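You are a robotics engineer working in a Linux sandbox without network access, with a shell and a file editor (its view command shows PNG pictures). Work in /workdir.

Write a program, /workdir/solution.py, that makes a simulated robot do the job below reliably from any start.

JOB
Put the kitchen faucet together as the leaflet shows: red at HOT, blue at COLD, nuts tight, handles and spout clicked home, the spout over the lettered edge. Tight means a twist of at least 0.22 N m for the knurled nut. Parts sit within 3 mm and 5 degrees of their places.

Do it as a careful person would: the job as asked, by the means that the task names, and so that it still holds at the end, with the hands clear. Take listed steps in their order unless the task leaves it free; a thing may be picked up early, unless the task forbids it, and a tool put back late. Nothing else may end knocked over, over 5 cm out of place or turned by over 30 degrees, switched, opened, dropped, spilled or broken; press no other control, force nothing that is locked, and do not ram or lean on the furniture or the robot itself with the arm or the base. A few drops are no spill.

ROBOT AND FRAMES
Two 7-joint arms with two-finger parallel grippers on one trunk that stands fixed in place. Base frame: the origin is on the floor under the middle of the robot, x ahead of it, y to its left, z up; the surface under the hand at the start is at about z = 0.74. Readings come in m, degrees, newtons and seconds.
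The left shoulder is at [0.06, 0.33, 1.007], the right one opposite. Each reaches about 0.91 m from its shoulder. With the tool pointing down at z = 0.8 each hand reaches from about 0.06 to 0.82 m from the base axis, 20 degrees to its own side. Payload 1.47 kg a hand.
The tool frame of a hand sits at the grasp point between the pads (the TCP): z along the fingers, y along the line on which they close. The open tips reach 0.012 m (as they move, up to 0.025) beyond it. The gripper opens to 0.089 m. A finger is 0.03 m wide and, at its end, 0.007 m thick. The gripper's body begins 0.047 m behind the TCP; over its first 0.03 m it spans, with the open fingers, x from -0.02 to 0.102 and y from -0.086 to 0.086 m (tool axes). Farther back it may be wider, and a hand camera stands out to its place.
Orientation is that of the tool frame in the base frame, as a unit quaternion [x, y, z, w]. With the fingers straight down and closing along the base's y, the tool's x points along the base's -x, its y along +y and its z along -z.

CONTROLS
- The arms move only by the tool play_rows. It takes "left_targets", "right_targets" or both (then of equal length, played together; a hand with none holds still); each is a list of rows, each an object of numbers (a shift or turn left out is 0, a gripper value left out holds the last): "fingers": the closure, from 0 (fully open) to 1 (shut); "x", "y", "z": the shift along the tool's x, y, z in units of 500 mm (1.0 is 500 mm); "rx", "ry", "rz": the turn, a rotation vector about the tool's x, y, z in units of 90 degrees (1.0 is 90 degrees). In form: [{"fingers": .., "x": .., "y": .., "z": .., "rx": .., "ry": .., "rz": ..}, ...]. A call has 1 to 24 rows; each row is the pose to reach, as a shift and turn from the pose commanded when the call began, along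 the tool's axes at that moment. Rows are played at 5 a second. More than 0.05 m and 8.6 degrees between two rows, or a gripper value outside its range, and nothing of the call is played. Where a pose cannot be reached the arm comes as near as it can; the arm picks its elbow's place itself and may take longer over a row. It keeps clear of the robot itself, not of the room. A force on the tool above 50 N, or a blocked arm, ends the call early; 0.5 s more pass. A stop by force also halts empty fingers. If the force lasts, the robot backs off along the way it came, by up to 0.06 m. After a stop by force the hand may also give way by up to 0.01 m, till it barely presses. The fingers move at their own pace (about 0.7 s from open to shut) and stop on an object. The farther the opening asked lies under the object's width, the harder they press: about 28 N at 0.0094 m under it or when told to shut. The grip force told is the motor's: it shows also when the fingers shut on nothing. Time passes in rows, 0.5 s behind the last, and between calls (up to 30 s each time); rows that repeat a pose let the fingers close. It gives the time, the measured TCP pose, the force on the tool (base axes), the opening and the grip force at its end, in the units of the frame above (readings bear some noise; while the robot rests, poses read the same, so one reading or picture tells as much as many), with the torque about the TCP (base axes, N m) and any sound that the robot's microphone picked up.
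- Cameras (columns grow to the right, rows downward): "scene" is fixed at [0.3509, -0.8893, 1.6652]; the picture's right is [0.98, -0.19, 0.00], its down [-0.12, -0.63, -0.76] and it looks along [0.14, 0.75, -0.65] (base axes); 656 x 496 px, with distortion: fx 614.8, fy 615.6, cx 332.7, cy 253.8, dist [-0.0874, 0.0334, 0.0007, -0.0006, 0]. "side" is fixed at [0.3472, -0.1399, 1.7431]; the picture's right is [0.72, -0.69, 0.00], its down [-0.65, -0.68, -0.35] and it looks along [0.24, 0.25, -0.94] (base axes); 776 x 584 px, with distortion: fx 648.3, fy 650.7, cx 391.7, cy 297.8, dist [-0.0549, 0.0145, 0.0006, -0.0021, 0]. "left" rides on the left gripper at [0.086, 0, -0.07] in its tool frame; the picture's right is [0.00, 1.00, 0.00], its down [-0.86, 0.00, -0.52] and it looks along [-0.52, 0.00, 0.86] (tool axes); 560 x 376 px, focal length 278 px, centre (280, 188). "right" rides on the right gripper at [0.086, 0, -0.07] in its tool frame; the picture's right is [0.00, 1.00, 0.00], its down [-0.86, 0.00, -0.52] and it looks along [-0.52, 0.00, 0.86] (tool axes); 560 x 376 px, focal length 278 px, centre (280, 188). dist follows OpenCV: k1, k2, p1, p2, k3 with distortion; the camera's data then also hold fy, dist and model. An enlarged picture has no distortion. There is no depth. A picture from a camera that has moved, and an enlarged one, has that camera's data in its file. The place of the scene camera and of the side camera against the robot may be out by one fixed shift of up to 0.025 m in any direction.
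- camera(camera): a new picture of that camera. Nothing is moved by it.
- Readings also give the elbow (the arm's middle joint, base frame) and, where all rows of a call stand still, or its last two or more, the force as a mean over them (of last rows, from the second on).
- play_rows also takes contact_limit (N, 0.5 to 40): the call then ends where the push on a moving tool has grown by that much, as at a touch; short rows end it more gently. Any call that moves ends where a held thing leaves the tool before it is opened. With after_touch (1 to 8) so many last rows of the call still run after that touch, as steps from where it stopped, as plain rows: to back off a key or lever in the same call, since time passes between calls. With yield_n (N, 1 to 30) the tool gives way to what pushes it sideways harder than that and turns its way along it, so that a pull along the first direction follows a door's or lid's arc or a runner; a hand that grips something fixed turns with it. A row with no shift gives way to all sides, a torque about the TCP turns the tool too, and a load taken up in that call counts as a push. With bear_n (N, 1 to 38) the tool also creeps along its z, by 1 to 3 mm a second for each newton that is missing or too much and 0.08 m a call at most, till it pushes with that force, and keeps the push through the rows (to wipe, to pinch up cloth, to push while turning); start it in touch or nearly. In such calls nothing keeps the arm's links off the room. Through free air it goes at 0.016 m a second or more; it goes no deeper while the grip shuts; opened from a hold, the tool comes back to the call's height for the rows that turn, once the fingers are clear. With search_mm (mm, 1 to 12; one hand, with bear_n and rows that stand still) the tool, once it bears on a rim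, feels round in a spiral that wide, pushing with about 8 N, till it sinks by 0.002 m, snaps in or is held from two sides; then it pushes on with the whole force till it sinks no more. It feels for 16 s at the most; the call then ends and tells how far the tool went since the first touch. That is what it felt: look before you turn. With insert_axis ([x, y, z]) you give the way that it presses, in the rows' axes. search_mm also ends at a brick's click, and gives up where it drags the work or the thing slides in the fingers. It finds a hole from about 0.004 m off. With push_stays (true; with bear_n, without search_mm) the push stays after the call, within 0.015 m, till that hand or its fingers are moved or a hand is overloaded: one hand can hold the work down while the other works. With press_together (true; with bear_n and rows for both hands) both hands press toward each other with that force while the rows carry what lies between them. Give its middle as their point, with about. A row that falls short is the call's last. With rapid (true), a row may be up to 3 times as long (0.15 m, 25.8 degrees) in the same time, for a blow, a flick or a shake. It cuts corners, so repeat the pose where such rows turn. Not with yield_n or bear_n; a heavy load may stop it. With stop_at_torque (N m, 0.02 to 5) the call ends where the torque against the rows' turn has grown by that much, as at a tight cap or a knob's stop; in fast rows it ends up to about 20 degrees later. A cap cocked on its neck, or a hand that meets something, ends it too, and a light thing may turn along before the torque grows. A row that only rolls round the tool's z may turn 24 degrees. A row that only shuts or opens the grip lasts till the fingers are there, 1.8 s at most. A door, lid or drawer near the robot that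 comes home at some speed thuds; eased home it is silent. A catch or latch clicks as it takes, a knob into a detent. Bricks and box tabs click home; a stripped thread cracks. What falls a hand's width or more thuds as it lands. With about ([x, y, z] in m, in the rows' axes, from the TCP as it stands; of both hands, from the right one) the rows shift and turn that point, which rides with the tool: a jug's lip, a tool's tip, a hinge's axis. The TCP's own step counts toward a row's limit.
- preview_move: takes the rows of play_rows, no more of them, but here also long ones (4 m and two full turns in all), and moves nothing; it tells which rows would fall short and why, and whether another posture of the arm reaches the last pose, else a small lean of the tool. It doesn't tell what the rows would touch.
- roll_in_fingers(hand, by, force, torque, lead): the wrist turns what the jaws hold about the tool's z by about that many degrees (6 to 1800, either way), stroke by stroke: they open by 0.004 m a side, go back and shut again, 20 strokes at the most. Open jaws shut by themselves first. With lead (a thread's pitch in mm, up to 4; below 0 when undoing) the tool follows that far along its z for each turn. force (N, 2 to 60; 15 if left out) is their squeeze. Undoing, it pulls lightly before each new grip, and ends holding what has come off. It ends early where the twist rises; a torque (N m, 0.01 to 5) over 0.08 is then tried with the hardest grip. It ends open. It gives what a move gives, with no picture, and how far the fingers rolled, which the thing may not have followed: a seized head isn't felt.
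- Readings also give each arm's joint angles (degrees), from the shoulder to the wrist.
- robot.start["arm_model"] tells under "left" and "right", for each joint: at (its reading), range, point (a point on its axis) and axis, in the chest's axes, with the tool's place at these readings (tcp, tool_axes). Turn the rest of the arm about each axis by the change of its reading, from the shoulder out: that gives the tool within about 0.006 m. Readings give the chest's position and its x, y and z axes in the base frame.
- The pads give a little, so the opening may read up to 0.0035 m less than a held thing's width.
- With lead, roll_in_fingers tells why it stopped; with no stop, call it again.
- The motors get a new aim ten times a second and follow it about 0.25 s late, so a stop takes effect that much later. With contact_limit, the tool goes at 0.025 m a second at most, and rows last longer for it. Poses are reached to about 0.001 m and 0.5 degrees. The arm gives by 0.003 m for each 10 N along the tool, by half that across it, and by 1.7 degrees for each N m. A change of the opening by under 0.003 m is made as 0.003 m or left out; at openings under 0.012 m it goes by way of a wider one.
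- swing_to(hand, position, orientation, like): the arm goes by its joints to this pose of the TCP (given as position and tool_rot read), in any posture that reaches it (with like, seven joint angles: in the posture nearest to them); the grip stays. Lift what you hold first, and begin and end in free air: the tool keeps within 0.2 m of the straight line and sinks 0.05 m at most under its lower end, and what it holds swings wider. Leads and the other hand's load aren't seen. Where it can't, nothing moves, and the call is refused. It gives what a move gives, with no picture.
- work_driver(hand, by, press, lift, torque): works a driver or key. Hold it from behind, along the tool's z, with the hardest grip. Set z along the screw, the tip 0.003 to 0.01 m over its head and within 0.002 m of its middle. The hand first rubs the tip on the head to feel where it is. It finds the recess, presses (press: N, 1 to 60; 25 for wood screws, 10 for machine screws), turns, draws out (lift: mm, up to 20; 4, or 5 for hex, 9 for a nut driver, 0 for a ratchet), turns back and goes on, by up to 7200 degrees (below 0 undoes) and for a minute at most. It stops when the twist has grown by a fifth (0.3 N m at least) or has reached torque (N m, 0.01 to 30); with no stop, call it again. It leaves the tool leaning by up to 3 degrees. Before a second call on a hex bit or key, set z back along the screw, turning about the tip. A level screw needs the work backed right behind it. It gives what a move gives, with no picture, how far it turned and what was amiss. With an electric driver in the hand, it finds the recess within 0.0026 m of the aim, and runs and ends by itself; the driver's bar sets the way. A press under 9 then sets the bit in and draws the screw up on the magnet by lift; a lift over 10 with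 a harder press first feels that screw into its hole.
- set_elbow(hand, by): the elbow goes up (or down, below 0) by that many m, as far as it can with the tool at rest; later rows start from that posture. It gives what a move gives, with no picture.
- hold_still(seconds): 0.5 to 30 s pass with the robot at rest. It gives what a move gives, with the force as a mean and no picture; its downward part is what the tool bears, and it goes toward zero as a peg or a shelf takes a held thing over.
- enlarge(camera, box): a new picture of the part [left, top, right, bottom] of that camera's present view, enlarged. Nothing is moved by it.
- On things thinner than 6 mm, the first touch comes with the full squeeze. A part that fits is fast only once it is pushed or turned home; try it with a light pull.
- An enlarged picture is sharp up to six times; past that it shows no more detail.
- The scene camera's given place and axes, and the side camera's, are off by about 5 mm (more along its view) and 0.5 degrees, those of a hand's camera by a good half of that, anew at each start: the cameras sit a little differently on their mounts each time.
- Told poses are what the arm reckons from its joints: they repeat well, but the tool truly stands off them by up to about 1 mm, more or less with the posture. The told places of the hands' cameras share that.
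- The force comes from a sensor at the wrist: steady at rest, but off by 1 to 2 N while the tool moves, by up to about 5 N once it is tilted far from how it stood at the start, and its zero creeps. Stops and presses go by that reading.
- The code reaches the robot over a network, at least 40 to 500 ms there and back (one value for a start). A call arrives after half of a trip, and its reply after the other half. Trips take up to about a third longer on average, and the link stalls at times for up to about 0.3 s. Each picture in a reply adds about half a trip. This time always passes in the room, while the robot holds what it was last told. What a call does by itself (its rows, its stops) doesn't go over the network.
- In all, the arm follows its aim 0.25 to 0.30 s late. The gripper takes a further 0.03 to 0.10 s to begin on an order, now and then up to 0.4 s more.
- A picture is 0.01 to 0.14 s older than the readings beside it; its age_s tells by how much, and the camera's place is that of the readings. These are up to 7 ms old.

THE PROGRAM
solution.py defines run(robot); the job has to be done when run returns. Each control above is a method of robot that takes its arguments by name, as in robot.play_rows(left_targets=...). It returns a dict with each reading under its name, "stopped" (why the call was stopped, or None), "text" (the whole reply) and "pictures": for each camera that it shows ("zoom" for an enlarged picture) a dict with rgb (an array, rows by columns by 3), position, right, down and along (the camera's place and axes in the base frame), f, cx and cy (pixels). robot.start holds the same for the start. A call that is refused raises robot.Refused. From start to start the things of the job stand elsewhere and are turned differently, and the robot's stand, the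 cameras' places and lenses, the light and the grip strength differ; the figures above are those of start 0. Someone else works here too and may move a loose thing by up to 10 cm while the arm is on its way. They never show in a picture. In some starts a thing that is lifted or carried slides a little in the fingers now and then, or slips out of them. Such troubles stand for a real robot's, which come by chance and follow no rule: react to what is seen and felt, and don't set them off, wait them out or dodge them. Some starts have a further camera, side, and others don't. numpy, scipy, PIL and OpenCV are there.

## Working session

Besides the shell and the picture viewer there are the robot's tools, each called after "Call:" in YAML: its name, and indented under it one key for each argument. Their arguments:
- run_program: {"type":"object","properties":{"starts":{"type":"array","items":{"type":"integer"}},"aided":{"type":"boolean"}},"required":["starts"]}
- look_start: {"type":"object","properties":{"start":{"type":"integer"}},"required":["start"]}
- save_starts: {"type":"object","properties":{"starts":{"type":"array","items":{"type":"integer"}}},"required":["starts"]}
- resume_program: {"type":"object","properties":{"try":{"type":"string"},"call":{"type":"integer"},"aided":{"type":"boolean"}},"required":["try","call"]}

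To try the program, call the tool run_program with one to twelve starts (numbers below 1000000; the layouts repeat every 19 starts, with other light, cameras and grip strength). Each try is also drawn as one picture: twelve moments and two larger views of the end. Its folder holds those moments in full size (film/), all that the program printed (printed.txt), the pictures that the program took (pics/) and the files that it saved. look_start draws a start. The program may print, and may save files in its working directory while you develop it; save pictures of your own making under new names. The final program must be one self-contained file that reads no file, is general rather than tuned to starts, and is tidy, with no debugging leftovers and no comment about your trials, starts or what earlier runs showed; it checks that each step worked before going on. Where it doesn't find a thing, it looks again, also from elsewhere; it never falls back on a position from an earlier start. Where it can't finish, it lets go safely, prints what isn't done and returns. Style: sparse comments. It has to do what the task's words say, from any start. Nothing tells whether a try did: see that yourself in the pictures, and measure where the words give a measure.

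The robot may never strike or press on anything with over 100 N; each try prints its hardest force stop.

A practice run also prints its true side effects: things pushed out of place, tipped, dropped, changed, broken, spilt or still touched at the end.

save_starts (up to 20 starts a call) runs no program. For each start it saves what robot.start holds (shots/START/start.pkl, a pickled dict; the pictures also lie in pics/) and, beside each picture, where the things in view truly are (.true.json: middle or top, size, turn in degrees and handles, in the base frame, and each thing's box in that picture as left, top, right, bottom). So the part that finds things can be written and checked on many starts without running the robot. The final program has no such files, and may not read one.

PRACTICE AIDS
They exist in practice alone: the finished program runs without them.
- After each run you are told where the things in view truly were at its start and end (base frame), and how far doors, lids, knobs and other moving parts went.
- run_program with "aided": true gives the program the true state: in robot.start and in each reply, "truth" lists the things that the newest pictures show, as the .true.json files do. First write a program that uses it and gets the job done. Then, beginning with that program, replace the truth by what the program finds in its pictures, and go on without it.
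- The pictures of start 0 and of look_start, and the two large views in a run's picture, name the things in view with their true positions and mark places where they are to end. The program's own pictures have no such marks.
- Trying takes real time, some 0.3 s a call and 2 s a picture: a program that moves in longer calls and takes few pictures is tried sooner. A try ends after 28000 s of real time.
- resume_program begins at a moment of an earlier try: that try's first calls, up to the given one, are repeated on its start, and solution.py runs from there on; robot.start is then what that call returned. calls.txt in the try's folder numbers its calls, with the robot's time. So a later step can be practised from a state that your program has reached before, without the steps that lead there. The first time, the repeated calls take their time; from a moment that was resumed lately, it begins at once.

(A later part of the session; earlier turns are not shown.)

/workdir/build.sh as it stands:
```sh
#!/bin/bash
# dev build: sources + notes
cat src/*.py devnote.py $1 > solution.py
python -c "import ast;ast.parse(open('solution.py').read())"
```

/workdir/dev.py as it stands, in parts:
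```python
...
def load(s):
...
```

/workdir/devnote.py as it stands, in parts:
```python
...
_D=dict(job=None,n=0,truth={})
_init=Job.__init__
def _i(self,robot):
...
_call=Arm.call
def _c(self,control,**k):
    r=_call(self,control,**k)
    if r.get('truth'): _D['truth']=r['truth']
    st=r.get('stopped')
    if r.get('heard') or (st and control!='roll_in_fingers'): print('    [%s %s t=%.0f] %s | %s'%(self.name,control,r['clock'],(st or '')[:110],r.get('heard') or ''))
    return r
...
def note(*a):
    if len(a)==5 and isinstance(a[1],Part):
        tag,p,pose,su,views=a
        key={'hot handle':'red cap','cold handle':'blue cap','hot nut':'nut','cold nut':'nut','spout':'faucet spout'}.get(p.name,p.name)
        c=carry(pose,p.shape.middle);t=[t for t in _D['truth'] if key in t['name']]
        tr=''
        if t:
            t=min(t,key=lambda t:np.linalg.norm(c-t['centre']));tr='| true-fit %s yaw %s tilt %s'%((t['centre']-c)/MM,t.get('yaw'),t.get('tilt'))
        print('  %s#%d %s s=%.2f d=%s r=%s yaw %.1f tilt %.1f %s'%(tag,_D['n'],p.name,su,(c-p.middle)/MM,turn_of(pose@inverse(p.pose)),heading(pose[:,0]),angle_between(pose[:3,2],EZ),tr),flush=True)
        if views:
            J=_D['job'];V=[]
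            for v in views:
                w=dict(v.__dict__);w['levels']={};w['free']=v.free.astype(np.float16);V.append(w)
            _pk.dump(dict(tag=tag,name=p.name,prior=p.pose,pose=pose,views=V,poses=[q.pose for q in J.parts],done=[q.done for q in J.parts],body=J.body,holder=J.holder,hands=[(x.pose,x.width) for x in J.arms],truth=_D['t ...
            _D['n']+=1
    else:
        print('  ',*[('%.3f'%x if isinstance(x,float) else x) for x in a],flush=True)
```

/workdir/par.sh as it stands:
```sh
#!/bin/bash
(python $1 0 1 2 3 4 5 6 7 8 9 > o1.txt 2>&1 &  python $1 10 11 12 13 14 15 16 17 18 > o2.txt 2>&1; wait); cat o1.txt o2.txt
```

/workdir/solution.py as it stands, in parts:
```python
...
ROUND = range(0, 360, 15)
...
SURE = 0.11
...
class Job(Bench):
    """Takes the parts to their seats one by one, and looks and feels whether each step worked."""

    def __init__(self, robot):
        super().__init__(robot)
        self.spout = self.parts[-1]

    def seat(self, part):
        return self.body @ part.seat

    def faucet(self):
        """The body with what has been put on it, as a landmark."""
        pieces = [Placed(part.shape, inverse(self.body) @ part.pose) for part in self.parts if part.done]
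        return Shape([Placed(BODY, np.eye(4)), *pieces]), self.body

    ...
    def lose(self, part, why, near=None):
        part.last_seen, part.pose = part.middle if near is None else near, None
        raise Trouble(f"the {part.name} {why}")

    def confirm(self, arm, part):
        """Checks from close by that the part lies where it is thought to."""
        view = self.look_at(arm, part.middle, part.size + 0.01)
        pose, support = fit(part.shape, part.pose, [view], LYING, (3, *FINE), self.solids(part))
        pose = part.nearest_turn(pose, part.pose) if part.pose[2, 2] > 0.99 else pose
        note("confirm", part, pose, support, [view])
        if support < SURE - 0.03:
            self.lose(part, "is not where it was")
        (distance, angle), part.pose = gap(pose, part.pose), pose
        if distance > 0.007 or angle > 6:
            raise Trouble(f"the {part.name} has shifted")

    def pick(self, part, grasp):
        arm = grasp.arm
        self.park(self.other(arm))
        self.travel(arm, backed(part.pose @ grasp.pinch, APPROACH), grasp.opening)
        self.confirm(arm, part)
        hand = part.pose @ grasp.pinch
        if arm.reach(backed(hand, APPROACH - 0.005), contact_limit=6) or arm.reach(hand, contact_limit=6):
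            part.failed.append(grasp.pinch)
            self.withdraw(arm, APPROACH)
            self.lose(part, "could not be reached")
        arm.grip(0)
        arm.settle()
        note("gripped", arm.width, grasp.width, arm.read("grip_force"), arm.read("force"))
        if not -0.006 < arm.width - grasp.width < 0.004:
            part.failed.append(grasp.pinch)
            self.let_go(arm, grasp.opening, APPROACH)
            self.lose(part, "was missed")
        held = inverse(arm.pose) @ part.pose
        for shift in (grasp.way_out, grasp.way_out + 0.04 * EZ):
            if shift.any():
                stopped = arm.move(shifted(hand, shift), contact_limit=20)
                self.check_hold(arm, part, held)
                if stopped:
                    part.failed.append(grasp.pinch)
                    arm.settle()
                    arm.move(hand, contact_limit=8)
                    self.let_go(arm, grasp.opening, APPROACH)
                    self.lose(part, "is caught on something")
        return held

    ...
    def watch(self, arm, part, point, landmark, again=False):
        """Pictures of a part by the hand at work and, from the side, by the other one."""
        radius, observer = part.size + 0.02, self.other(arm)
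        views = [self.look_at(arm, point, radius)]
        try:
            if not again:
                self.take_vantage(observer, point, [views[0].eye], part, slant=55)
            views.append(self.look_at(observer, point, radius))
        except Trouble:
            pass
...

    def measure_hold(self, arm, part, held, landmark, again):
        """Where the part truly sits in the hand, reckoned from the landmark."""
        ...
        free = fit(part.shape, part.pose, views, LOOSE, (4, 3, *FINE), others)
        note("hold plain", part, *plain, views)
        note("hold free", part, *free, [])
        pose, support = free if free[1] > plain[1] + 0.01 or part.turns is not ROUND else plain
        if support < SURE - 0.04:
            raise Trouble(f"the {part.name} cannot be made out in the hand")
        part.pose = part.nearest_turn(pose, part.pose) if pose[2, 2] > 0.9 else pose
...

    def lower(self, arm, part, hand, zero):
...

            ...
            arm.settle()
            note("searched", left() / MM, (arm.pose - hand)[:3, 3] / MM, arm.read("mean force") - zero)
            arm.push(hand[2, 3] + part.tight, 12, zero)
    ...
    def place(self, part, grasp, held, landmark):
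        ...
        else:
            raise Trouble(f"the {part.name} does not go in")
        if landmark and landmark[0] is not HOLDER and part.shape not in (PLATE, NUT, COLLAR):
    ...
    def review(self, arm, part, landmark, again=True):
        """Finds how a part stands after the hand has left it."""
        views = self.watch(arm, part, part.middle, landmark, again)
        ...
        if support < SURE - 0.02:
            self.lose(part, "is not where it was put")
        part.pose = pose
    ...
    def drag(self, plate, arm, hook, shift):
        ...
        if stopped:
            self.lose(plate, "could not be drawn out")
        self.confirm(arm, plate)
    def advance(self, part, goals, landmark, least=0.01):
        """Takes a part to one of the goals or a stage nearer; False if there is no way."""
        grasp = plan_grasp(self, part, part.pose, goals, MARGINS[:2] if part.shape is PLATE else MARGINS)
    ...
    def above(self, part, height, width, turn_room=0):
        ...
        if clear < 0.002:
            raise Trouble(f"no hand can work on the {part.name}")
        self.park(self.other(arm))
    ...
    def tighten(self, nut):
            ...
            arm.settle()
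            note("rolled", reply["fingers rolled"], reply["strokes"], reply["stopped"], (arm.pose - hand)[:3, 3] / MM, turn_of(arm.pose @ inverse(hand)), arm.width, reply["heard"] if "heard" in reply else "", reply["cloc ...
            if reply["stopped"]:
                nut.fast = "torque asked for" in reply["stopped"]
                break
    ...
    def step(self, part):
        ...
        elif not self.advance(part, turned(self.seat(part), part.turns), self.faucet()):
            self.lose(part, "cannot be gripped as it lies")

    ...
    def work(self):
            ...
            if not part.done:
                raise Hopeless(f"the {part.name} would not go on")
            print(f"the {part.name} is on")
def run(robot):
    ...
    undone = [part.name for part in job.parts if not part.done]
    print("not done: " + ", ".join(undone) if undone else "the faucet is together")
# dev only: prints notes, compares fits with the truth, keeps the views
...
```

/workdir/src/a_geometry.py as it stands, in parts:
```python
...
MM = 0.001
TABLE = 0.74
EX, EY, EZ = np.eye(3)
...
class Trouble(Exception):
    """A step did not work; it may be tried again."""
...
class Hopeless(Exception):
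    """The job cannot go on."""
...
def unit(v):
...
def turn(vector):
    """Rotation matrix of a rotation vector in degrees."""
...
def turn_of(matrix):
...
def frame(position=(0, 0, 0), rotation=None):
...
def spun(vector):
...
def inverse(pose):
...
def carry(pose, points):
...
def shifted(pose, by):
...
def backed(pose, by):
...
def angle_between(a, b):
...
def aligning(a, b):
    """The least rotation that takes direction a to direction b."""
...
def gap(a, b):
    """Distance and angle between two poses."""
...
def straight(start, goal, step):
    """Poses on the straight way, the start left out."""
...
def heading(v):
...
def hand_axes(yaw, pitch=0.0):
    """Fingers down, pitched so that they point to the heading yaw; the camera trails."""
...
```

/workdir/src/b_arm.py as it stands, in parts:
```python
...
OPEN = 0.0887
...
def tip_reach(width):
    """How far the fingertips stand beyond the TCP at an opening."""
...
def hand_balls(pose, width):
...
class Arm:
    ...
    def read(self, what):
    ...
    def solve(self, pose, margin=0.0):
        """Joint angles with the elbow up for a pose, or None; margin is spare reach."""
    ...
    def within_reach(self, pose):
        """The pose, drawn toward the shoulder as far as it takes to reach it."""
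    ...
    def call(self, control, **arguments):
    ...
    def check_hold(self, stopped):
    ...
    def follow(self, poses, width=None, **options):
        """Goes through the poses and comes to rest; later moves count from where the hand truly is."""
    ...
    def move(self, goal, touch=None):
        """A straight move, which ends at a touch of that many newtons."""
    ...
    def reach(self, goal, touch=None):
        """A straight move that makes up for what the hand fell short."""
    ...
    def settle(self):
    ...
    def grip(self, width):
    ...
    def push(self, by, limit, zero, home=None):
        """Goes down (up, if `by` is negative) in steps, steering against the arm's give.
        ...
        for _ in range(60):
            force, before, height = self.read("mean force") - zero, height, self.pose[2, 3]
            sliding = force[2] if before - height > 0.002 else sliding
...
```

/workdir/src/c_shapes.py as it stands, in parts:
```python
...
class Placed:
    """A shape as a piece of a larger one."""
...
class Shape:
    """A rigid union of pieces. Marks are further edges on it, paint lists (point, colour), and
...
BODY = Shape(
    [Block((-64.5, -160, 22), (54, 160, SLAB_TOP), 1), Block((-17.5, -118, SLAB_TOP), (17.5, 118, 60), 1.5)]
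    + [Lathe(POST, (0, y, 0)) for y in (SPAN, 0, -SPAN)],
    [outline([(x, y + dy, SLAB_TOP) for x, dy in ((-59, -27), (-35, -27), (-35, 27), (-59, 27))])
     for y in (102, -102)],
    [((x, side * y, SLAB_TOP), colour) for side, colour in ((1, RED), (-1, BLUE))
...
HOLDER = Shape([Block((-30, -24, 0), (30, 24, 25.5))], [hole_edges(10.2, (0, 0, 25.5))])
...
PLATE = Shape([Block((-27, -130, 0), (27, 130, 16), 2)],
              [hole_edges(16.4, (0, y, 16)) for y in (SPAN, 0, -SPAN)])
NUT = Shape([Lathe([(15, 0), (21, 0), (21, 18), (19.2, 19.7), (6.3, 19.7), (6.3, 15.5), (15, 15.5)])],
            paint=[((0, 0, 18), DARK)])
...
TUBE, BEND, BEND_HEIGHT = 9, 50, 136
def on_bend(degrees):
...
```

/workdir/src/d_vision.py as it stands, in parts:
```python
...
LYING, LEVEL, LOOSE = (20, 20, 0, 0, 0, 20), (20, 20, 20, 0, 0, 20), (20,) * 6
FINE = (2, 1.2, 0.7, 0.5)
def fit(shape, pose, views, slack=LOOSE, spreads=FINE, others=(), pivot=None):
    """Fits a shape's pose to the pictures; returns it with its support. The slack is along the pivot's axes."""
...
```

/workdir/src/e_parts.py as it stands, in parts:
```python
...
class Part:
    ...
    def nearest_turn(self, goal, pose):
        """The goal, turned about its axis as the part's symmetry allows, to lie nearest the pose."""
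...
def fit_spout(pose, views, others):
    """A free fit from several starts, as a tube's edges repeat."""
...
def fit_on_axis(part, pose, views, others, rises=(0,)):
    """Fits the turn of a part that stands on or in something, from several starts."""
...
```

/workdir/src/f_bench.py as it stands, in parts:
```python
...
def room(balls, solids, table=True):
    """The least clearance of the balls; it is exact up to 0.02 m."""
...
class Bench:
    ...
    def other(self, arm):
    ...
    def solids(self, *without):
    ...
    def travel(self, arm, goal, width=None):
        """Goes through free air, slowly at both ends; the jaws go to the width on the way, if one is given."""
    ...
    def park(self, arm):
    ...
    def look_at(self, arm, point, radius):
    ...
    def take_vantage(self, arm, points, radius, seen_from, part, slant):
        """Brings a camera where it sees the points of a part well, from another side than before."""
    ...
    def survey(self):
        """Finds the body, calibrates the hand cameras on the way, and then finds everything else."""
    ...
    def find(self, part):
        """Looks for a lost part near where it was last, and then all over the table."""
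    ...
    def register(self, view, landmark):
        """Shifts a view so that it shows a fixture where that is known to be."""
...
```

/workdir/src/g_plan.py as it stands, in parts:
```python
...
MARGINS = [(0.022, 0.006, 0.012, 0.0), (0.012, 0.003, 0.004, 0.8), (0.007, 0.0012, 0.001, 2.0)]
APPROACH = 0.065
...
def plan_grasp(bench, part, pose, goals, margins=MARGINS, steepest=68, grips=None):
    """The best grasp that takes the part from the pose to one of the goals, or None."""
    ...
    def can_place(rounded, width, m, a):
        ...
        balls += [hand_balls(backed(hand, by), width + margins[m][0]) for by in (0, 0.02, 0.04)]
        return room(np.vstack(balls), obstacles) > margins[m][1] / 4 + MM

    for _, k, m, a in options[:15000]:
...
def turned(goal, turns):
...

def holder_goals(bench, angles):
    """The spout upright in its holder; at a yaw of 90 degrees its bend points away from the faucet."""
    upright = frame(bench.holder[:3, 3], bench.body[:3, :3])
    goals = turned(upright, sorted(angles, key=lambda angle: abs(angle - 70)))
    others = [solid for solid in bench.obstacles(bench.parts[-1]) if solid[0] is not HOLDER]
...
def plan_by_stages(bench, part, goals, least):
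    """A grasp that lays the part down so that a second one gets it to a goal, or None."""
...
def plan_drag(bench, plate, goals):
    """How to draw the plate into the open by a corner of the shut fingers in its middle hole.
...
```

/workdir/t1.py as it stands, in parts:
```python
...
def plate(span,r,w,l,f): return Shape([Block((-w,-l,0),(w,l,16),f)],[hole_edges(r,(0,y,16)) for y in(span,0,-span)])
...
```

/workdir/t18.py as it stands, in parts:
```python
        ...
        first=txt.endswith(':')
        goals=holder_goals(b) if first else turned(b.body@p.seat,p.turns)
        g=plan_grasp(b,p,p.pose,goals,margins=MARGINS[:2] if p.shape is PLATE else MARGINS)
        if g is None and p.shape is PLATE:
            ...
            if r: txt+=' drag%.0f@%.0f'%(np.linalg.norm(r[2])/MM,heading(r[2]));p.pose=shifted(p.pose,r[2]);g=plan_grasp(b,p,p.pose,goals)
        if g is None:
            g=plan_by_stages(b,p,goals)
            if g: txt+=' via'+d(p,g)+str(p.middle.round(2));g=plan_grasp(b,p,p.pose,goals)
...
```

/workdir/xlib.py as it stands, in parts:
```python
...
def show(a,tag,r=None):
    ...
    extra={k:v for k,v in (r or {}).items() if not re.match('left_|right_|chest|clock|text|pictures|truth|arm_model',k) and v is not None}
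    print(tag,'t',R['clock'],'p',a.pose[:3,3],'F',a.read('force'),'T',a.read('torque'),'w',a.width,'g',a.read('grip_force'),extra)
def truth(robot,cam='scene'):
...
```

```bash
cd /workdir; python - <<'E'
p='/workdir/src/g_plan.py';s=open(p).read()
s=s.replace('''def holder_goals(bench, angles):
    """The spout upright in its holder; at a yaw of 90 degrees its bend points away from the faucet."""''','''def holder_goals(bench):
    """The spout upright in its holder, the bend clear of the faucet."""''')
s=s.replace("sorted(angles, key=lambda angle: abs(angle - 70))","sorted(range(0, 181, 15), key=lambda angle: abs(angle - 35))")
open(p,'w').write(s)
E
cat > src/h_job.py <<'E'
# ---------------------------------------------------------------- the job

PUSH, TWIST, STROKE = 43.0, 0.4, 150


class Job(Bench):
    """Takes the parts to their seats one by one, and looks and feels whether each step worked."""

    def __init__(self, robot):
        super().__init__(robot)
        self.spout = self.parts[-1]
        self.grasp = self.origin = None

    # ---- what is where

    def seat(self, part):
        return self.body @ part.seat

    def faucet(self):
        """The body with what has been put on it, as a landmark."""
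        pieces = [Placed(part.shape, inverse(self.body) @ part.pose) for part in self.parts if part.done]
        return Shape([Placed(BODY, np.eye(4)), *pieces]), self.body

    def height(self, part):
        return part.pose[2, 3] - self.seat(part)[2, 3]

    def on_seat(self, part):
        seat = part.nearest_turn(self.seat(part), part.pose)
        return (np.linalg.norm((part.pose - seat)[:2, 3]) < 0.003 and gap(seat, part.pose)[1] < 4.5
                and abs(self.height(part)) < part.tight + 0.004)

    def stowed(self, part):
        return part is self.spout and part.pose[2, 2] > 0.99 and gap(part.pose, self.holder)[0] < 0.006

    def in_holder(self, yaw, sag=2.3):
        """The spout in its holder, where its weight tips it as far as the hole allows."""
        plug = frame(0.013 * EZ)
        return frame(self.holder[:3, 3], turn(EZ * yaw)) @ plug @ spun(-EY * sag) @ inverse(plug)

    def lose(self, part, why):
        part.lost = True
        raise Trouble(f"the {part.name} {why}")

    # ---- looking

    def confirm(self, arm, part):
        """Checks from close by that the part lies where it is thought to."""
        views, others = [self.look_at(arm, part.middle, part.size + 0.01)], self.solids(part)
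        if self.stowed(part) or self.on_seat(part):
            pose, support = fit_on_axis(part, part.pose, views, others)
        else:
            pose, support = fit(part.shape, part.pose, views, LYING, (3, *FINE), others)
        if part.turns is ROUND and pose[2, 2] > 0.99:
            pose = part.nearest_turn(pose, part.pose)
        note("confirm", part, pose, support, views)
        if support < SURE - 0.03:
            self.lose(part, "is not where it was")
        (distance, angle), part.pose = gap(pose, part.pose), pose
        if distance > 0.007 or angle > 6:
            raise Trouble(f"the {part.name} has shifted")

    def watch(self, arm, part, landmark, stay=False):
        """Pictures of a part by the hand at work and, from the side, by the other one."""
        observer, radius = self.other(arm), part.size + 0.02
        points = carry(part.pose, [(0, 0, 0.01), (-2 * BEND * MM, 0, 0.11), on_bend(90) * MM]
                       if part is self.spout else [part.shape.middle / 2])
        views = [self.look_at(arm, points.mean(0), radius)]
        if stay:
            views.append(self.look_at(observer, points.mean(0), radius))
        while len(views) < 2 + (part is self.spout) and self.take_vantage(
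                observer, points, radius, [view.eye for view in views], part, 55):
            views.append(self.look_at(observer, points.mean(0), radius))
        return [self.register(view, landmark) for view in views] if landmark else views

    def measure_hold(self, arm, landmark, stay):
        """Finds how the load truly sits in the hand, as seen from the landmark."""
        part = arm.load
        views, others = self.watch(arm, part, landmark, stay), self.solids(part)
        plain = fit(part.shape, part.pose, views, (9, 9, 9, 0, 0, 0), (3, *FINE), others)
        free = (fit_spout(plain[0], views, others) if part is self.spout
                else fit(part.shape, part.pose, views, LOOSE, (4, 3, *FINE), others))
        note("hold plain", part, *plain, views)
        note("hold free", part, *free, [])
        pose, support = free if free[1] > plain[1] + 0.015 else plain
        if support < SURE:
            raise Trouble(f"the {part.name} cannot be made out in the hand")
        part.pose = part.nearest_turn(pose, part.pose) if part.turns is ROUND else pose
        arm.held = inverse(arm.pose) @ part.pose

    def review(self, arm, part, landmark, stay=False):
        """Finds how a part stands after the hand has left it."""
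        views, others = self.watch(arm, part, landmark, stay), self.solids(part)
        if self.stowed(part):
            pose, support = fit_on_axis(part, self.in_holder(heading(part.pose[:, 0])), views, others)
        else:
            pose, support = max((fit(part.shape, shifted(part.pose, rise * EZ), views, LOOSE, (3, *FINE), others)
                                 for rise in np.arange(0, part.tight + MM, 0.006)), key=lambda each: each[1])
        note("review", part, pose, support, views)
        if support < SURE:
            self.lose(part, "is not where it was put")
        part.pose = pose

    # ---- taking and leaving

    def withdraw(self, arm, by=0.04):
        arm.move(backed(arm.pose, by), touch=15)

    def let_go(self, arm, by=0.04):
        arm.load = None
        arm.grip(self.grasp.opening)
        self.withdraw(arm, by)

    def take_hold(self, part, grasp):
        arm, self.grasp = grasp.arm, grasp
        note("take", part.name, arm.name, grasp.opening, grasp.way_out, angle_between((part.pose @ grasp.pinch)[:3, 2], -EZ), angle_between((grasp.goal @ grasp.pinch)[:3, 2], -EZ), grasp.goal[:3, 3])
        self.park(self.other(arm))
        self.travel(arm, backed(part.pose @ grasp.pinch, APPROACH), grasp.opening)
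        self.confirm(arm, part)
        hand = part.pose @ grasp.pinch
        part.failed.append(grasp.pinch)
        if arm.move(backed(hand, APPROACH - 0.005), touch=8) or arm.reach(hand, touch=6):
            self.withdraw(arm, APPROACH)
            self.lose(part, "could not be reached")
        arm.grip(0)
        note("gripped", arm.width, grasp.width, arm.read("grip_force"), arm.read("force"))
        if not -0.006 < arm.width - grasp.width < 0.004:
            self.let_go(arm, APPROACH)
            self.lose(part, "was missed")
        part.failed.pop()
        arm.load, arm.held, arm.gripped, self.origin = part, inverse(arm.pose) @ part.pose, arm.width, part.pose

    def lift(self, arm):
        part, shift = arm.load, self.grasp.way_out
        if self.stowed(part) or self.on_seat(part):
            if self.stowed(part):
                arm.move(self.in_holder(heading(part.pose[:, 0]), 0) @ inverse(arm.held), touch=12)
            caught = arm.push(-0.03, 25, arm.read("mean force")) < 0.02
        else:
            caught = shift.any() and arm.move(shifted(arm.pose, shift), touch=15)
        if caught or arm.move(shifted(arm.pose, (self.origin[2, 3] + 0.04 - part.pose[2, 3]) * EZ), touch=20):
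            part.failed.append(self.grasp.pinch)
            arm.move(self.origin @ inverse(arm.held), touch=8)
            self.let_go(arm, APPROACH)
            self.lose(part, "is caught on something")

    def put_back(self, arm):
        """Lays the load down where it came from or, failing that, below where it is."""
        part, shift = arm.load, self.grasp.way_out
        part.failed.append(self.grasp.pinch)
        if not arm.move(shifted(arm.pose, 0.02 * EZ), touch=15):
            hand = self.origin @ inverse(arm.held)
            try:
                self.park(self.other(arm))
                self.travel(arm, shifted(hand, shift + 0.045 * EZ))
                if not arm.move(shifted(hand, shift), touch=4):
                    arm.move(hand, touch=6)
            except (Trouble, Blocked):
                if arm.load:
                    arm.move(shifted(arm.pose, (TABLE - arm.pose[2, 3]) * EZ), touch=4)
        self.let_go(arm, APPROACH)
        part.lost = True

    def recover(self):
        """Gets both hands empty and clear of everything."""
        for arm in self.arms:
            try:
                arm.settle()
                if arm.load:
                    self.put_back(arm)
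            except Trouble as trouble:
                print(trouble)
                return self.recover()
            if arm.read("grip_force") > 5 and arm.width > 0.003:
                arm.grip(min(arm.width + 0.015, OPEN))
            for _ in range(6):
                balls = hand_balls(arm.pose, arm.width)
                if room(balls, self.obstacles()) < 0.01:
                    way = unit(EZ - arm.pose[:3, 2]) if room(balls, self.solids()) < 0.01 else EZ
                    arm.move(arm.within_reach(shifted(arm.pose, 0.04 * way)), touch=12)
        return None

    # ---- putting on

    def lower(self, arm, hand, zero):
        """Lowers the load as far as it goes freely, feeling for the hole if it lands on a rim."""
        def left():
            return arm.pose[2, 3] - hand[2, 3] - arm.load.tight

        arm.move(shifted(hand, (arm.load.tight - 0.002) * EZ), touch=4)
        note("lowered", left() / MM, arm.read("mean force") - zero)
        if left() > 0.004:
            down = arm.aim[:3, :3].T @ -EZ
            arm.play([arm.aim] * 3, bear_n=8, search_mm=4, insert_axis=down.tolist())
            note("searched", left() / MM, (arm.pose - hand)[:3, 3] / MM, arm.read("mean force") - zero)
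            if left() > 0.004:
                arm.push(left(), 12, zero)
        return left() < 0.004

    def insert(self, arm, goal, landmark):
        """Brings the load from above its goal into it; returns the force's zero."""
        part = arm.load
        for attempt in range(3):
            self.measure_hold(arm, landmark, attempt > 0)
            hand = part.nearest_turn(goal, part.pose) @ inverse(arm.held)
            arm.reach(shifted(hand, (part.lift - 0.004) * EZ), touch=6)
            zero = arm.read("mean force")
            if self.lower(arm, hand, zero):
                return zero
            arm.move(shifted(hand, part.lift * EZ), touch=20)
        raise Trouble(f"the {part.name} does not go in")

    def drive_home(self, arm, zero):
        """Pushes the load on. Where it slides in the fingers, they come to bear on its flange."""
        part, snaps = arm.load, arm.snaps
        if part is self.spout:
            self.square_up(arm)
        above = self.height(part)
        arm.push(above + 0.012, PUSH, zero, None if part.tight < 0.01 else arm.pose[2, 3] - above + 0.003)
        part.fast = arm.snaps > snaps

    def square_up(self, arm):
        """Turns the spout in its post until the outlet is over the lettered edge."""
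        seat = self.seat(self.spout)
        start = frame(seat[:3, 3] + MM * EZ, aligning(self.spout.pose[:3, 2], EZ) @ self.spout.pose[:3, :3])
        pose, support = fit_on_axis(self.spout, start, self.watch(arm, self.spout, self.faucet(), True),
                                    self.solids(self.spout))
        note("square", self.spout, pose, support, [])
        error = turn_of(seat[:3, :3] @ pose[:3, :3].T)[2]
        if support > SURE and abs(error) > 1:
            axis = frame(self.spout.pose[:3, 3])
            arm.move(axis @ spun(EZ * error) @ inverse(axis) @ arm.pose, touch=12)

    def transfer(self, part, grasp, landmark):
        """Takes a part to the grasp's goal: on the faucet, in the holder or, with no landmark, on the table."""
        arm = grasp.arm
        self.take_hold(part, grasp)
        self.lift(arm)
        self.travel(arm, shifted(grasp.goal, part.lift * EZ) @ inverse(arm.held))
        if landmark:
            zero = self.insert(arm, grasp.goal, landmark)
            if landmark[0] is not HOLDER and part.tight and part.shape is not NUT:
                self.drive_home(arm, zero)
        else:
            self.measure_hold(arm, None, False)
            hand = grasp.goal @ inverse(arm.held)
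            arm.move(shifted(hand, 0.02 * EZ), touch=6)
            arm.move(shifted(hand, -0.004 * EZ), touch=3)
        self.let_go(arm)
        part.pose = part.nearest_turn(grasp.goal, part.pose)
        self.review(arm, part, landmark, stay=True)

    def drag(self, plate, arm, hook, shift):
        self.park(self.other(arm))
        self.travel(arm, shifted(plate.pose @ hook, 0.04 * EZ), 0)
        self.confirm(arm, plate)
        hand, play = plate.pose @ hook, 0.0055 * unit(shift)
        stopped = (arm.move(shifted(hand, 0.03 * EZ), touch=6) or arm.reach(hand, touch=4)
                   or arm.move(shifted(hand, shift + play), touch=12))
        arm.move(shifted(arm.pose, -play / 2), touch=12)
        arm.move(shifted(arm.pose, 0.04 * EZ), touch=15)
        if stopped:
            self.lose(plate, "could not be drawn out")
        plate.pose = shifted(plate.pose, shift)
        self.confirm(arm, plate)

    def advance(self, part, goals, landmark, least=0.008):
        """Takes a part to one of the goals or a stage nearer; False if there is no way."""
        grasp = plan_grasp(self, part, part.pose, goals, MARGINS[:2], grips=LOW_GRIPS if self.stowed(part) else None)
        if not grasp and part.shape is PLATE and part.pose[2, 2] > 0.999 and part.pose[2, 3] < TABLE + 0.005:
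            plan = plan_drag(self, part, goals)
            if plan:
                self.drag(part, *plan)
                return True
        grasp = grasp or plan_grasp(self, part, part.pose, goals)
        if not grasp:
            grasp, landmark = plan_by_stages(self, part, goals, least), None
        if grasp:
            self.transfer(part, grasp, landmark)
        return bool(grasp)

    # ---- making fast

    def hover(self, part, height, width, stroke=0):
        """Brings a hand straight over the part's seat, with room for a stroke about it.

        Returns the arm and the pose that has its fingertips at the height over the seat.
        """
        place = self.seat(part)[:3, 3] + (height + tip_reach(width)) * EZ
        obstacles = self.obstacles(*(other for other in self.parts if other is part or other.done))
        options = []
        for arm, yaw in product(self.arms, range(0, 360, 15)):
            hands = [frame(place, hand_axes(yaw - by)) for by in np.linspace(0, stroke, stroke // 20 + 1)]
            postures = [arm.solve(hand, 0.002) for hand in [*hands, shifted(hands[0], 0.03 * EZ)]]
            if all(joints is not None for joints in postures) and np.ptp(postures, axis=0)[6] < stroke + 20:
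                clear = room(np.vstack([hand_balls(hand, width) for hand in hands]), obstacles)
                cost = np.linalg.norm(place - arm.shoulder) + abs(np.mean(postures, axis=0)[6]) / 2000
                options.append((cost - 20 * min(clear, 0.015), clear, arm, hands[0]))
        _, clear, arm, hand = min(options, key=lambda option: option[0], default=(0, 0, None, None))
        if clear < 0.002:
            raise Trouble(f"no hand can work on the {part.name}")
        self.park(self.other(arm))
        self.travel(arm, shifted(hand, 0.03 * EZ), width)
        view = self.look_at(arm, part.middle, part.size + 0.02)
        eye = view.eye
        return arm, shifted(hand, (eye - self.register(view, self.faucet()).eye) * (1, 1, 0))

    def tighten(self, nut):
        arm, hand = self.hover(nut, 0.003 + max(self.height(nut), 0), 0.062, STROKE + 10)
        if arm.move(shifted(hand, 0.025 * EZ), touch=6) or arm.reach(hand, touch=6):
            self.withdraw(arm)
            self.lose(nut, "could not be reached")
        for _ in range(14):
            reply = arm.call("roll_in_fingers", hand=arm.name, by=STROKE, force=25, torque=TWIST, lead=2)
            arm.settle()
            note("rolled", reply["fingers rolled"], reply["strokes"], reply["stopped"], (arm.pose - hand)[:3, 3] / MM, turn_of(arm.pose @ inverse(hand)), arm.width, reply["clock"])
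            if reply["stopped"]:
                nut.fast = "torque asked for" in reply["stopped"]
                break
            hand = frame([*hand[:2, 3], max(arm.pose[2, 3], hand[2, 3] - MM)], hand[:3, :3])
            arm.follow(straight(arm.aim, hand, 0.02)[::-4][::-1])
        arm.grip(0.062)
        self.withdraw(arm)
        nut.pose = self.seat(nut)
        self.review(arm, nut, self.faucet())

    def press_home(self, part):
        """Presses on the top of a part with the shut fingers."""
        above = self.height(part)
        arm, hand = self.hover(part, part.shape.high[2] + above, 0)
        arm.reach(shifted(hand, 0.005 * EZ), touch=6)
        snaps = arm.snaps
        arm.push(above + 0.009, PUSH, arm.read("mean force"))
        part.fast = arm.snaps > snaps
        self.withdraw(arm)
        part.pose = part.nearest_turn(self.seat(part), part.pose)
        self.review(arm, part, self.faucet())

    def press_spout(self, spout):
        grasp = plan_grasp(self, spout, spout.pose, [self.seat(spout)], grips=LOW_GRIPS)
        if not grasp:
            raise Trouble("no hand can work on the spout")
        self.take_hold(spout, grasp)
        self.drive_home(grasp.arm, grasp.arm.read("mean force"))
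        self.let_go(grasp.arm)
        spout.pose = self.seat(spout)
        self.review(grasp.arm, spout, self.faucet(), stay=True)

    # ---- the order of work

    def step(self, part):
        """One step toward having the part home; True once it is."""
        if not self.on_seat(part):
            if part is self.spout and part.pose[2, 2] < 0.9:
                moved = self.advance(part, holder_goals(self), (HOLDER, self.holder))
            else:
                moved = self.advance(part, turned(self.seat(part), part.turns), self.faucet())
            if not moved:
                self.lose(part, "cannot be gripped as it lies")
        elif self.height(part) < 0.002 and (part.fast or not 0 < part.tight < 0.01):
            part.done = True
            if part.turns is ROUND:
                part.pose = part.nearest_turn(self.seat(part), part.pose)
        elif part.shape is NUT:
            self.tighten(part)
        elif part is self.spout:
            self.press_spout(part)
        else:
            self.press_home(part)
        return part.done

    def stow(self, spout):
        """One step toward standing the spout in its holder; True once that is done or has to wait."""
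        return self.stowed(spout) or not self.advance(spout, holder_goals(self), (HOLDER, self.holder), 0.02)

    def persist(self, part, step, tries):
        for _ in range(tries):
            try:
                if part.lost:
                    self.find(part)
                if step(part):
                    return
            except (Trouble, Blocked) as trouble:
                print(trouble)
                note("TROUBLE", trouble)
                self.recover()

    def work(self):
        self.survey()
        self.persist(self.spout, self.stow, 8)
        for part in self.parts:
            self.persist(part, self.step, 14)
            if not part.done:
                raise Hopeless(f"the {part.name} would not go on")
            note("DONE", part.name, self.readings["clock"])


def run(robot):
    job = Job(robot)
    try:
        job.work()
    except Hopeless as hopeless:
        print(hopeless)
    for arm in job.arms:
        job.park(arm)
    undone = [part.name for part in job.parts if not part.done]
    print("not done: " + ", ".join(undone) if undone else "the faucet is together")
E
python - <<'E'
p='/workdir/devnote.py';s=open(p).read()
s=s.replace("_init=Job.__init__","_F=open('notes.txt','w')\ndef _p(*a,**k): print(*a,file=_F,flush=True)\n_init=Job.__init__").replace("print('","_p('").replace(",flush=True)\n        if views",")\n        if views").replace("for x in a],flush=True)","for x in a])")
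s=s.replace("    r=_call(self,control,**k)\n","    load,self.load=self.load,None\n    r=_call(self,control,**k)\n    self.load=load\n")
s=s.replace("    return r\nArm.call","    if load: self.check_hold(st or '')\n    return r\nArm.call")
s=s.replace("'    [%s %s t=%.0f] %s | %s'%(self.name,control,r['clock'],(st or '')[:110]","'    [%s %s t=%.0f p=%s] %s | %s'%(self.name,control,r['clock'],self.pose[:3,3]/MM,(st or '').split('; the comm')[0].replace('the force on the tool changed by as much as was asked','touch')[:110]")
s=s.replace("tag,p,pose,su,views=a\n","tag,p,pose,su,views=a\n        if pose is None: pose=np.eye(4)\n        prior=pose if p.pose is None else p.pose\n").replace("(c-p.middle)/MM,turn_of(pose@inverse(p.pose))","(c-carry(prior,p.shape.middle))/MM,turn_of(pose@inverse(prior))")
s=s.replace("done=[q.done","lost=[q.lost for q in J.parts],fixed=[(x.low,x.high,y) for x,y in J.fixed],done=[q.done")
open(p,'w').write(s)
E
cat devnote.py | head -30; ./build.sh; sed -i 's/holder_goals(b)/holder_goals(b)/; s/plan_by_stages(b,p,goals)/plan_by_stages(b,p,goals,0.02)/; s/margins=MARGINS\[:2\] if p.shape is PLATE else MARGINS/MARGINS[:2],grips=LOW_GRIPS if p.shape is SPOUT and not first else None/; s/^        if g is None:$/        g=g or plan_grasp(b,p,p.pose,goals)\n        if g is None:/' t18.py; ./par.sh t18.py
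```

```text
# dev only: prints notes, compares fits with the truth, keeps the views
import pickle as _pk, time as _tm
np.set_printoptions(precision=2,suppress=True,linewidth=200)
_D=dict(job=None,n=0,truth={})
_F=open('notes.txt','w')
def _p(*a,**k): print(*a,file=_F,flush=True)
_init=Job.__init__
def _i(self,robot):
    _D['job']=self;_init(self,robot)
Job.__init__=_i
_call=Arm.call
def _c(self,control,**k):
    load,self.load=self.load,None
    r=_call(self,control,**k)
    self.load=load
    if r.get('truth'): _D['truth']=r['truth']
    st=r.get('stopped')
    if r.get('heard') or (st and control!='roll_in_fingers'): _p('    [%s %s t=%.0f p=%s] %s | %s'%(self.name,control,r['clock'],self.pose[:3,3]/MM,(st or '').split('; the comm')[0].replace('the force on the tool changed by as much as was asked','touch')[:110],r.get('heard') or ''))
    if load: self.check_hold(st or '')
    return r
Arm.call=_c
def note(*a):
    if len(a)==5 and isinstance(a[1],Part):
        tag,p,pose,su,views=a
        if pose is None: pose=np.eye(4)
        prior=pose if p.pose is None else p.pose
        key={'hot handle':'red cap','cold handle':'blue cap','hot nut':'nut','cold nut':'nut','spout':'faucet spout'}.get(p.name,p.name)
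        c=carry(pose,p.shape.middle);t=[t for t in _D['truth'] if key in t['name']]
        tr=''
        if t:
0: r58/30+22[-2,6,102]y30 drag20@150 l. l. l8/8+22 l. l8/8+22 l. r. l. r30/30+22[0,-1,56] 5s
1: via r12/12+12[-88,8,166][ 0.83 -0.31  0.75] r34/60+22[0,7,111]y45 r0/0+12 r8/8+22 l15/15+22 l. r. r8/8+22 r8/8+22 r. r30/30+22[0,1,56] 14s
2: via r16/16+7[-1,5,58][ 0.53 -0.2   0.75] r34/60+22[0,7,126]y45 drag36@150 l0/0+12 l15/15+22 l15/15+22 l. l15/15+22 l. r. l. l45/45+12[-2,3,58] 38s
3: r27/45+22[1,-5,101]y165 drag20@165 r0/0+12 r8/8+22 r15/15+12 l. r. r. r. r. r30/30+22[0,1,56] 15s
4: r36/45+22w6[0,-1,121]y30 drag12@150 l0/0+12 l8/8+22 l8/8+22 l. l8/8+22 l. r. r. r30/30+22[0,-1,56] 5s
5: r34/60+12[0,-7,111]y-0 r0/0+12 r8/8+22 l15/15+22 l. r. l. r. l. r30/30+22[0,-1,56] 4s
6: r37/45+22w6[0,4,103]y-0 drag12@150 r0/0+12 l. l15/15+12 l. r. l. r. r. r30/30+22[0,-1,56] 4s
7: r36/63+22[-29,-2,181]y-180 r0/0+12 l. r8/8+22 l. r. r. r. r. r30/30+22[0,-1,56] 6s
8: r33/60+22[1,4,109]y30 drag20@150 r. l15/15+22 l15/15+22 l. r. r. r. r. r30/30+22[0,1,56] 6s
9: r14/58+22[-14,7,171]y30 drag12@150 r. r8/8+22 r15/15+22 l. r. r. r. r. r30/30+22[0,1,56] 12s
10: r32/63+22[-72,4,182]y30 drag12@150 l0/0+12 l. l15/15+12 l. l8/8+22 l. r8/8+22 l. r30/30+22[0,-1,56] 5s
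11: r34/60+22[0,-7,111]y0 l. l. r. l. r. l. r. r. r30/30+22[0,-1,56] 3s
12: r40/45+12[0,-1,57]y105 drag28@165 r. r8/8+22 l30/30+22 l. r. r. r. r. r30/30+22[0,1,56] 27s
13: r8/45+22w6[-1,0,106]y90 l0/0+12 l8/8+22 l15/15+22 l. r8/8+22 l. r. r8/8+22 l45/45+12[1,3,58] 9s
14: r26/45+22[0,-1,121]y30 drag20@150 r0/0+12 l8/8+22 r8/8+22 r. r. r. r. r. r30/30+22[0,1,56] 8s
15: r35/57+22[-30,2,181]y75 drag28@150 r. l8/8+22 r. l. r. r. r. r. r30/30+22[0,1,56] 9s
16: r35/60+22w6[-2,7,79]y30 r. l15/15+22 l15/15+12 l. r. r. r. r. r30/30+22[0,1,56] 9s
17: r51/45+22[-2,9,56]y60 drag20@165 l. l. l. l. l. l. r. l. l30/30+22[0,1,56] 5s
18: r28/60+22[0,1,57]y-0 drag28@150 l0/0+12 l. l. l. l. l. r. l. r30/30+22[0,-1,56] 24s
```

Call:
run_program:
  starts: [19,20,21,22,23,24,25,26,27,28,29,30]
  aided: true

```text
start 19: the simulator could not run this start; take another

start 20: the simulator could not run this start; take another

start 21: the simulator could not run this start; take another

start 22: the simulator could not run this start; take another

start 23: the simulator could not run this start; take another

start 24: the simulator could not run this start; take another

start 25: the program ran to its end; ended at 1469 s after 607 calls; force stops 0; side effects: none; picture: runs/025_start25/film.png
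truly, at the start (base frame, m): deck plate middle [0.532, -0.042, 0.748], turned -83.0 degrees; hot cartridge middle [0.689, 0.117, 0.768], turned -150.0 degrees; cold cartridge middle [0.797, 0.134, 0.768], turned 89.0 degrees; spout collar middle [0.461, 0.161, 0.752], turned 165.0 degrees; knurled nut middle [0.542, 0.17, 0.75], turned -154.0 degrees; red capped handle middle [0.423, -0.059, 0.757], turned -173.0 degrees; knurled nut middle [0.444, 0.05, 0.75], turned 100.0 degrees; blue capped handle middle [0.501, -0.327, 0.757], turned -74.0 degrees; faucet spout middle [0.671, -0.32, 0.761], turned 48.0 degrees
truly, at the end (base frame, m): deck plate middle [0.65, -0.07, 0.798], turned -90.0 degrees; hot cartridge middle [0.65, 0.032, 0.83], turned -150.0 degrees; cold cartridge middle [0.65, -0.172, 0.83], turned 94.0 degrees; spout collar middle [0.65, -0.07, 0.818], turned 163.0 degrees; knurled nut middle [0.65, -0.172, 0.827], turned -153.0 degrees; red capped handle middle [0.65, 0.032, 0.857], turned 180.0 degrees; knurled nut middle [0.65, 0.032, 0.827], turned 100.0 degrees; blue capped handle middle [0.65, -0.172, 0.857], turned -90.0 degrees; faucet spout middle [0.604, -0.071, 0.9], turned -89.0 degrees; folded blue t-shirt middle [0.612, -0.559, 0.769], turned -91.0 degrees; folded blue t-shirt middle [0.606, -0.55, 0.749], turned -92.0 degrees
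the deck plate has shifted
the deck plate has shifted
the collar has shifted
the collar has shifted
the faucet is together

start 26: the program ran to its end; ended at 1094 s after 475 calls; force stops 0; side effects: none; picture: runs/025_start26/film.png
truly, at the start (base frame, m): deck plate middle [0.52, -0.069, 0.748], turned -95.0 degrees; hot cartridge middle [0.576, 0.101, 0.768], turned 147.0 degrees; cold cartridge middle [0.739, -0.025, 0.768], turned 129.0 degrees; spout collar middle [0.452, -0.294, 0.752], turned 109.0 degrees; knurled nut middle [0.459, 0.162, 0.75], turned -49.0 degrees; red capped handle middle [0.431, -0.144, 0.757], turned -87.0 degrees; knurled nut middle [0.447, 0.01, 0.75], turned 178.0 degrees; blue capped handle middle [0.539, -0.304, 0.757], turned 169.0 degrees; faucet spout middle [0.618, -0.235, 0.782], turned -126.0 degrees
truly, at the end (base frame, m): deck plate middle [0.651, -0.071, 0.798], turned -90.0 degrees; hot cartridge middle [0.65, 0.032, 0.83], turned 143.0 degrees; cold cartridge middle [0.649, -0.172, 0.83], turned 120.0 degrees; spout collar middle [0.65, -0.069, 0.818], turned 103.0 degrees; knurled nut middle [0.65, -0.172, 0.827], turned -58.0 degrees; red capped handle middle [0.65, 0.032, 0.857], turned -90.0 degrees; knurled nut middle [0.65, 0.032, 0.827], turned 179.0 degrees; blue capped handle middle [0.649, -0.172, 0.857], turned -180.0 degrees; faucet spout middle [0.604, -0.071, 0.9], turned -89.0 degrees; folded blue t-shirt middle [0.611, -0.55, 0.769], turned -89.0 degrees; folded blue t-shirt middle [0.607, -0.548, 0.749], turned -91.0 degrees
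the faucet is together

start 27: the program did not end by itself; ended at 106 s after 67 calls; force stops 0; side effects: none; picture: runs/025_start27/film.png
truly, at the start (base frame, m): deck plate middle [0.537, -0.018, 0.748], turned -88.0 degrees; hot cartridge middle [0.798, 0.148, 0.768], turned 125.0 degrees; cold cartridge middle [0.75, 0.022, 0.768], turned 154.0 degrees; spout collar middle [0.425, -0.024, 0.752], turned -114.0 degrees; knurled nut middle [0.474, 0.182, 0.75], turned 23.0 degrees; red capped handle middle [0.435, -0.201, 0.757], turned 159.0 degrees; knurled nut middle [0.424, 0.063, 0.75], turned 23.0 degrees; blue capped handle middle [0.485, -0.299, 0.757], turned -86.0 degrees; faucet spout middle [0.639, -0.296, 0.755], turned -7.0 degrees
truly, at the end (base frame, m): deck plate middle [0.537, -0.018, 0.748], turned -88.0 degrees; hot cartridge middle [0.798, 0.148, 0.768], turned 125.0 degrees; cold cartridge middle [0.75, 0.022, 0.768], turned 154.0 degrees; spout collar middle [0.425, -0.024, 0.752], turned -114.0 degrees; knurled nut middle [0.474, 0.182, 0.75], turned 23.0 degrees; red capped handle middle [0.435, -0.201, 0.757], turned 159.0 degrees; knurled nut middle [0.424, 0.063, 0.75], turned 23.0 degrees; blue capped handle middle [0.485, -0.299, 0.757], turned -86.0 degrees; faucet spout middle [0.639, -0.296, 0.755], turned -7.0 degrees; folded blue t-shirt middle [0.611, -0.55, 0.769], turned -89.0 degrees; folded blue t-shirt middle [0.607, -0.548, 0.749], turned -91.0 degrees; faucet leaflet middle [0.902, -0.132, 0.873], turned -91.0 degrees

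start 28: the program ran to its end; ended at 2365 s after 974 calls; force stops 0; side effects: none; picture: runs/025_start28/film.png
truly, at the start (base frame, m): deck plate middle [0.529, -0.121, 0.748], turned -88.0 degrees; hot cartridge middle [0.734, -0.098, 0.768], turned -51.0 degrees; cold cartridge middle [0.74, 0.041, 0.768], turned 28.0 degrees; spout collar middle [0.422, -0.131, 0.752], turned -95.0 degrees; knurled nut middle [0.472, 0.075, 0.75], turned 38.0 degrees; red capped handle middle [0.44, -0.212, 0.757], turned -52.0 degrees; knurled nut middle [0.455, -0.053, 0.75], turned -169.0 degrees; blue capped handle middle [0.52, -0.303, 0.757], turned 4.0 degrees; faucet spout middle [0.697, -0.249, 0.789], turned 143.0 degrees; folded blue t-shirt middle [0.611, -0.6, 0.769], turned -89.0 degrees; folded blue t-shirt middle [0.607, -0.598, 0.749], turned -91.0 degrees
truly, at the end (base frame, m): deck plate middle [0.65, -0.12, 0.798], turned -90.0 degrees; hot cartridge middle [0.65, -0.019, 0.83], turned -57.0 degrees; cold cartridge middle [0.65, -0.222, 0.83], turned 36.0 degrees; spout collar middle [0.65, -0.121, 0.818], turned -89.0 degrees; knurled nut middle [0.65, -0.222, 0.827], turned 42.0 degrees; red capped handle middle [0.65, -0.019, 0.857], turned -90.0 degrees; knurled nut middle [0.65, -0.018, 0.827], turned -175.0 degrees; blue capped handle middle [0.65, -0.222, 0.857], turned -1.0 degrees; faucet spout middle [0.604, -0.12, 0.9], turned -90.0 degrees; folded blue t-shirt middle [0.611, -0.6, 0.769], turned -89.0 degrees; folded blue t-shirt middle [0.607, -0.598, 0.749], turned -91.0 degrees
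the deck plate has shifted
the deck plate slipped out of the fingers
the deck plate cannot be gripped as it lies
the deck plate cannot be gripped as it lies
the deck plate has shifted
the collar has shifted
the collar has shifted
the collar has shifted
the collar has shifted
the collar has shifted
the collar has shifted
the collar has shifted
the collar has shifted
the collar has shifted
the collar is not where it was put
the spout could not be reached
the spout has shifted
the spout has shifted
the spout has shifted
the spout could not be reached
the spout is caught on something
the spout has shifted
the spout is caught on something
the spout has shifted
the faucet is together

start 29: the simulator could not run this start; take another

start 30: the program ran to its end; ended at 1164 s after 485 calls; force stops 0; side effects: none; picture: runs/025_start30/film.png
truly, at the start (base frame, m): deck plate middle [0.519, 0.003, 0.748], turned -88.0 degrees; hot cartridge middle [0.505, 0.218, 0.768], turned 51.0 degrees; cold cartridge middle [0.42, 0.147, 0.768], turned 90.0 degrees; spout collar middle [0.417, -0.025, 0.752], turned -88.0 degrees; knurled nut middle [0.435, 0.239, 0.75], turned 175.0 degrees; red capped handle middle [0.415, -0.102, 0.757], turned -29.0 degrees; knurled nut middle [0.419, 0.078, 0.75], turned -64.0 degrees; blue capped handle middle [0.463, -0.262, 0.757], turned 148.0 degrees; faucet spout middle [0.6, -0.276, 0.755], turned -148.0 degrees
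truly, at the end (base frame, m): deck plate middle [0.65, -0.02, 0.798], turned -89.0 degrees; hot cartridge middle [0.65, 0.082, 0.83], turned 58.0 degrees; cold cartridge middle [0.65, -0.122, 0.83], turned 82.0 degrees; spout collar middle [0.65, -0.019, 0.818], turned -84.0 degrees; knurled nut middle [0.65, 0.082, 0.827], turned 175.0 degrees; red capped handle middle [0.65, 0.082, 0.857], turned 0.0 degrees; knurled nut middle [0.65, -0.122, 0.827], turned -59.0 degrees; blue capped handle middle [0.65, -0.122, 0.857], turned -180.0 degrees; faucet spout middle [0.605, -0.022, 0.9], turned -88.0 degrees; folded blue t-shirt middle [0.612, -0.504, 0.769], turned -89.0 degrees; folded blue t-shirt middle [0.607, -0.498, 0.749], turned -91.0 degrees
the faucet is together
```

```bash
cd /workdir; ls -d runs/025*; free -m; dmesg 2>/dev/null | tail -15; for s in 19 20 24 27; do ls -la --time-style=full-iso runs/025_start$s 2>/dev/null | head -8; tail -3 runs/025_start$s/printed.txt runs/025_start$s/notes.txt; done; ps aux | grep -c python
```

```text
runs/025_start19
runs/025_start20
runs/025_start21
runs/025_start22
runs/025_start23
runs/025_start24
runs/025_start25
runs/025_start26
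runs/025_start27
runs/025_start28
runs/025_start29
runs/025_start30
               total        used        free      shared  buff/cache   available
Mem:            3984         350        3137          13         722        3634
Swap:              0           0           0
total 116
drwxr-xr-x  4 agent agent  4096 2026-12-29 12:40:41.618548151 +0000 .
drwxr-xr-x 60 agent agent  4096 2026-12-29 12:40:46.578548388 +0000 ..
drwxr-xr-x  2 agent agent  4096 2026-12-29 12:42:20.534552879 +0000 .link
-rw-r--r--  1 agent agent  1609 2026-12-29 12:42:18.334552774 +0000 notes.txt
drwxr-xr-x  2 agent agent  4096 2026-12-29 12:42:20.520177108 +0000 pics
-rw-r--r--  1 agent agent     0 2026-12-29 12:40:41.240729611 +0000 printed.txt
-rw-r--r--  1 agent agent 97320 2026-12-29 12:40:40.900069633 +0000 solution.py
total 116
drwxr-xr-x  4 agent agent  4096 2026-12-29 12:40:01.834546249 +0000 .
drwxr-xr-x 60 agent agent  4096 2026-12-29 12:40:46.578548388 +0000 ..
drwxr-xr-x  2 agent agent  4096 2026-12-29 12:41:53.570551590 +0000 .link
-rw-r--r--  1 agent agent  1609 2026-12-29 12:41:50.498551443 +0000 notes.txt
drwxr-xr-x  2 agent agent  4096 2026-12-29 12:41:53.567557346 +0000 pics
-rw-r--r--  1 agent agent     0 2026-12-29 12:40:01.400062594 +0000 printed.txt
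-rw-r--r--  1 agent agent 97320 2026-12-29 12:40:01.053619137 +0000 solution.py
total 116
drwxr-xr-x  4 agent agent  4096 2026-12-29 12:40:24.486547332 +0000 .
drwxr-xr-x 60 agent agent  4096 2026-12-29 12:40:46.578548388 +0000 ..
drwxr-xr-x  2 agent agent  4096 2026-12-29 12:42:04.426552109 +0000 .link
-rw-r--r--  1 agent agent  1609 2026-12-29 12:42:01.882551988 +0000 notes.txt
drwxr-xr-x  2 agent agent  4096 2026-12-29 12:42:04.416931273 +0000 pics
-rw-r--r--  1 agent agent     0 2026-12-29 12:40:24.050471795 +0000 printed.txt
-rw-r--r--  1 agent agent 97320 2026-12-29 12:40:21.745169360 +0000 solution.py
total 1636
drwxr-xr-x  4 agent agent    4096 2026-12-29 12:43:20.170555730 +0000 .
drwxr-xr-x 60 agent agent    4096 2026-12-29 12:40:46.578548388 +0000 ..
-rw-r--r--  1 agent agent    1237 1970-01-01 00:00:00.000000000 +0000 calls.txt
drwxr-xr-x  2 agent agent    4096 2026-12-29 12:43:19.782555712 +0000 film
-rw-r--r--  1 agent agent 1548493 1970-01-01 00:00:00.000000000 +0000 film.png
-rw-r--r--  1 agent agent    1609 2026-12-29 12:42:02.194552003 +0000 notes.txt
drwxr-xr-x  2 agent agent    4096 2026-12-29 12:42:06.908149145 +0000 pics
2tail: option used in invalid context -- 3
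tail: option used in invalid context -- 3
tail: option used in invalid context -- 3
tail: option used in invalid context -- 3
```

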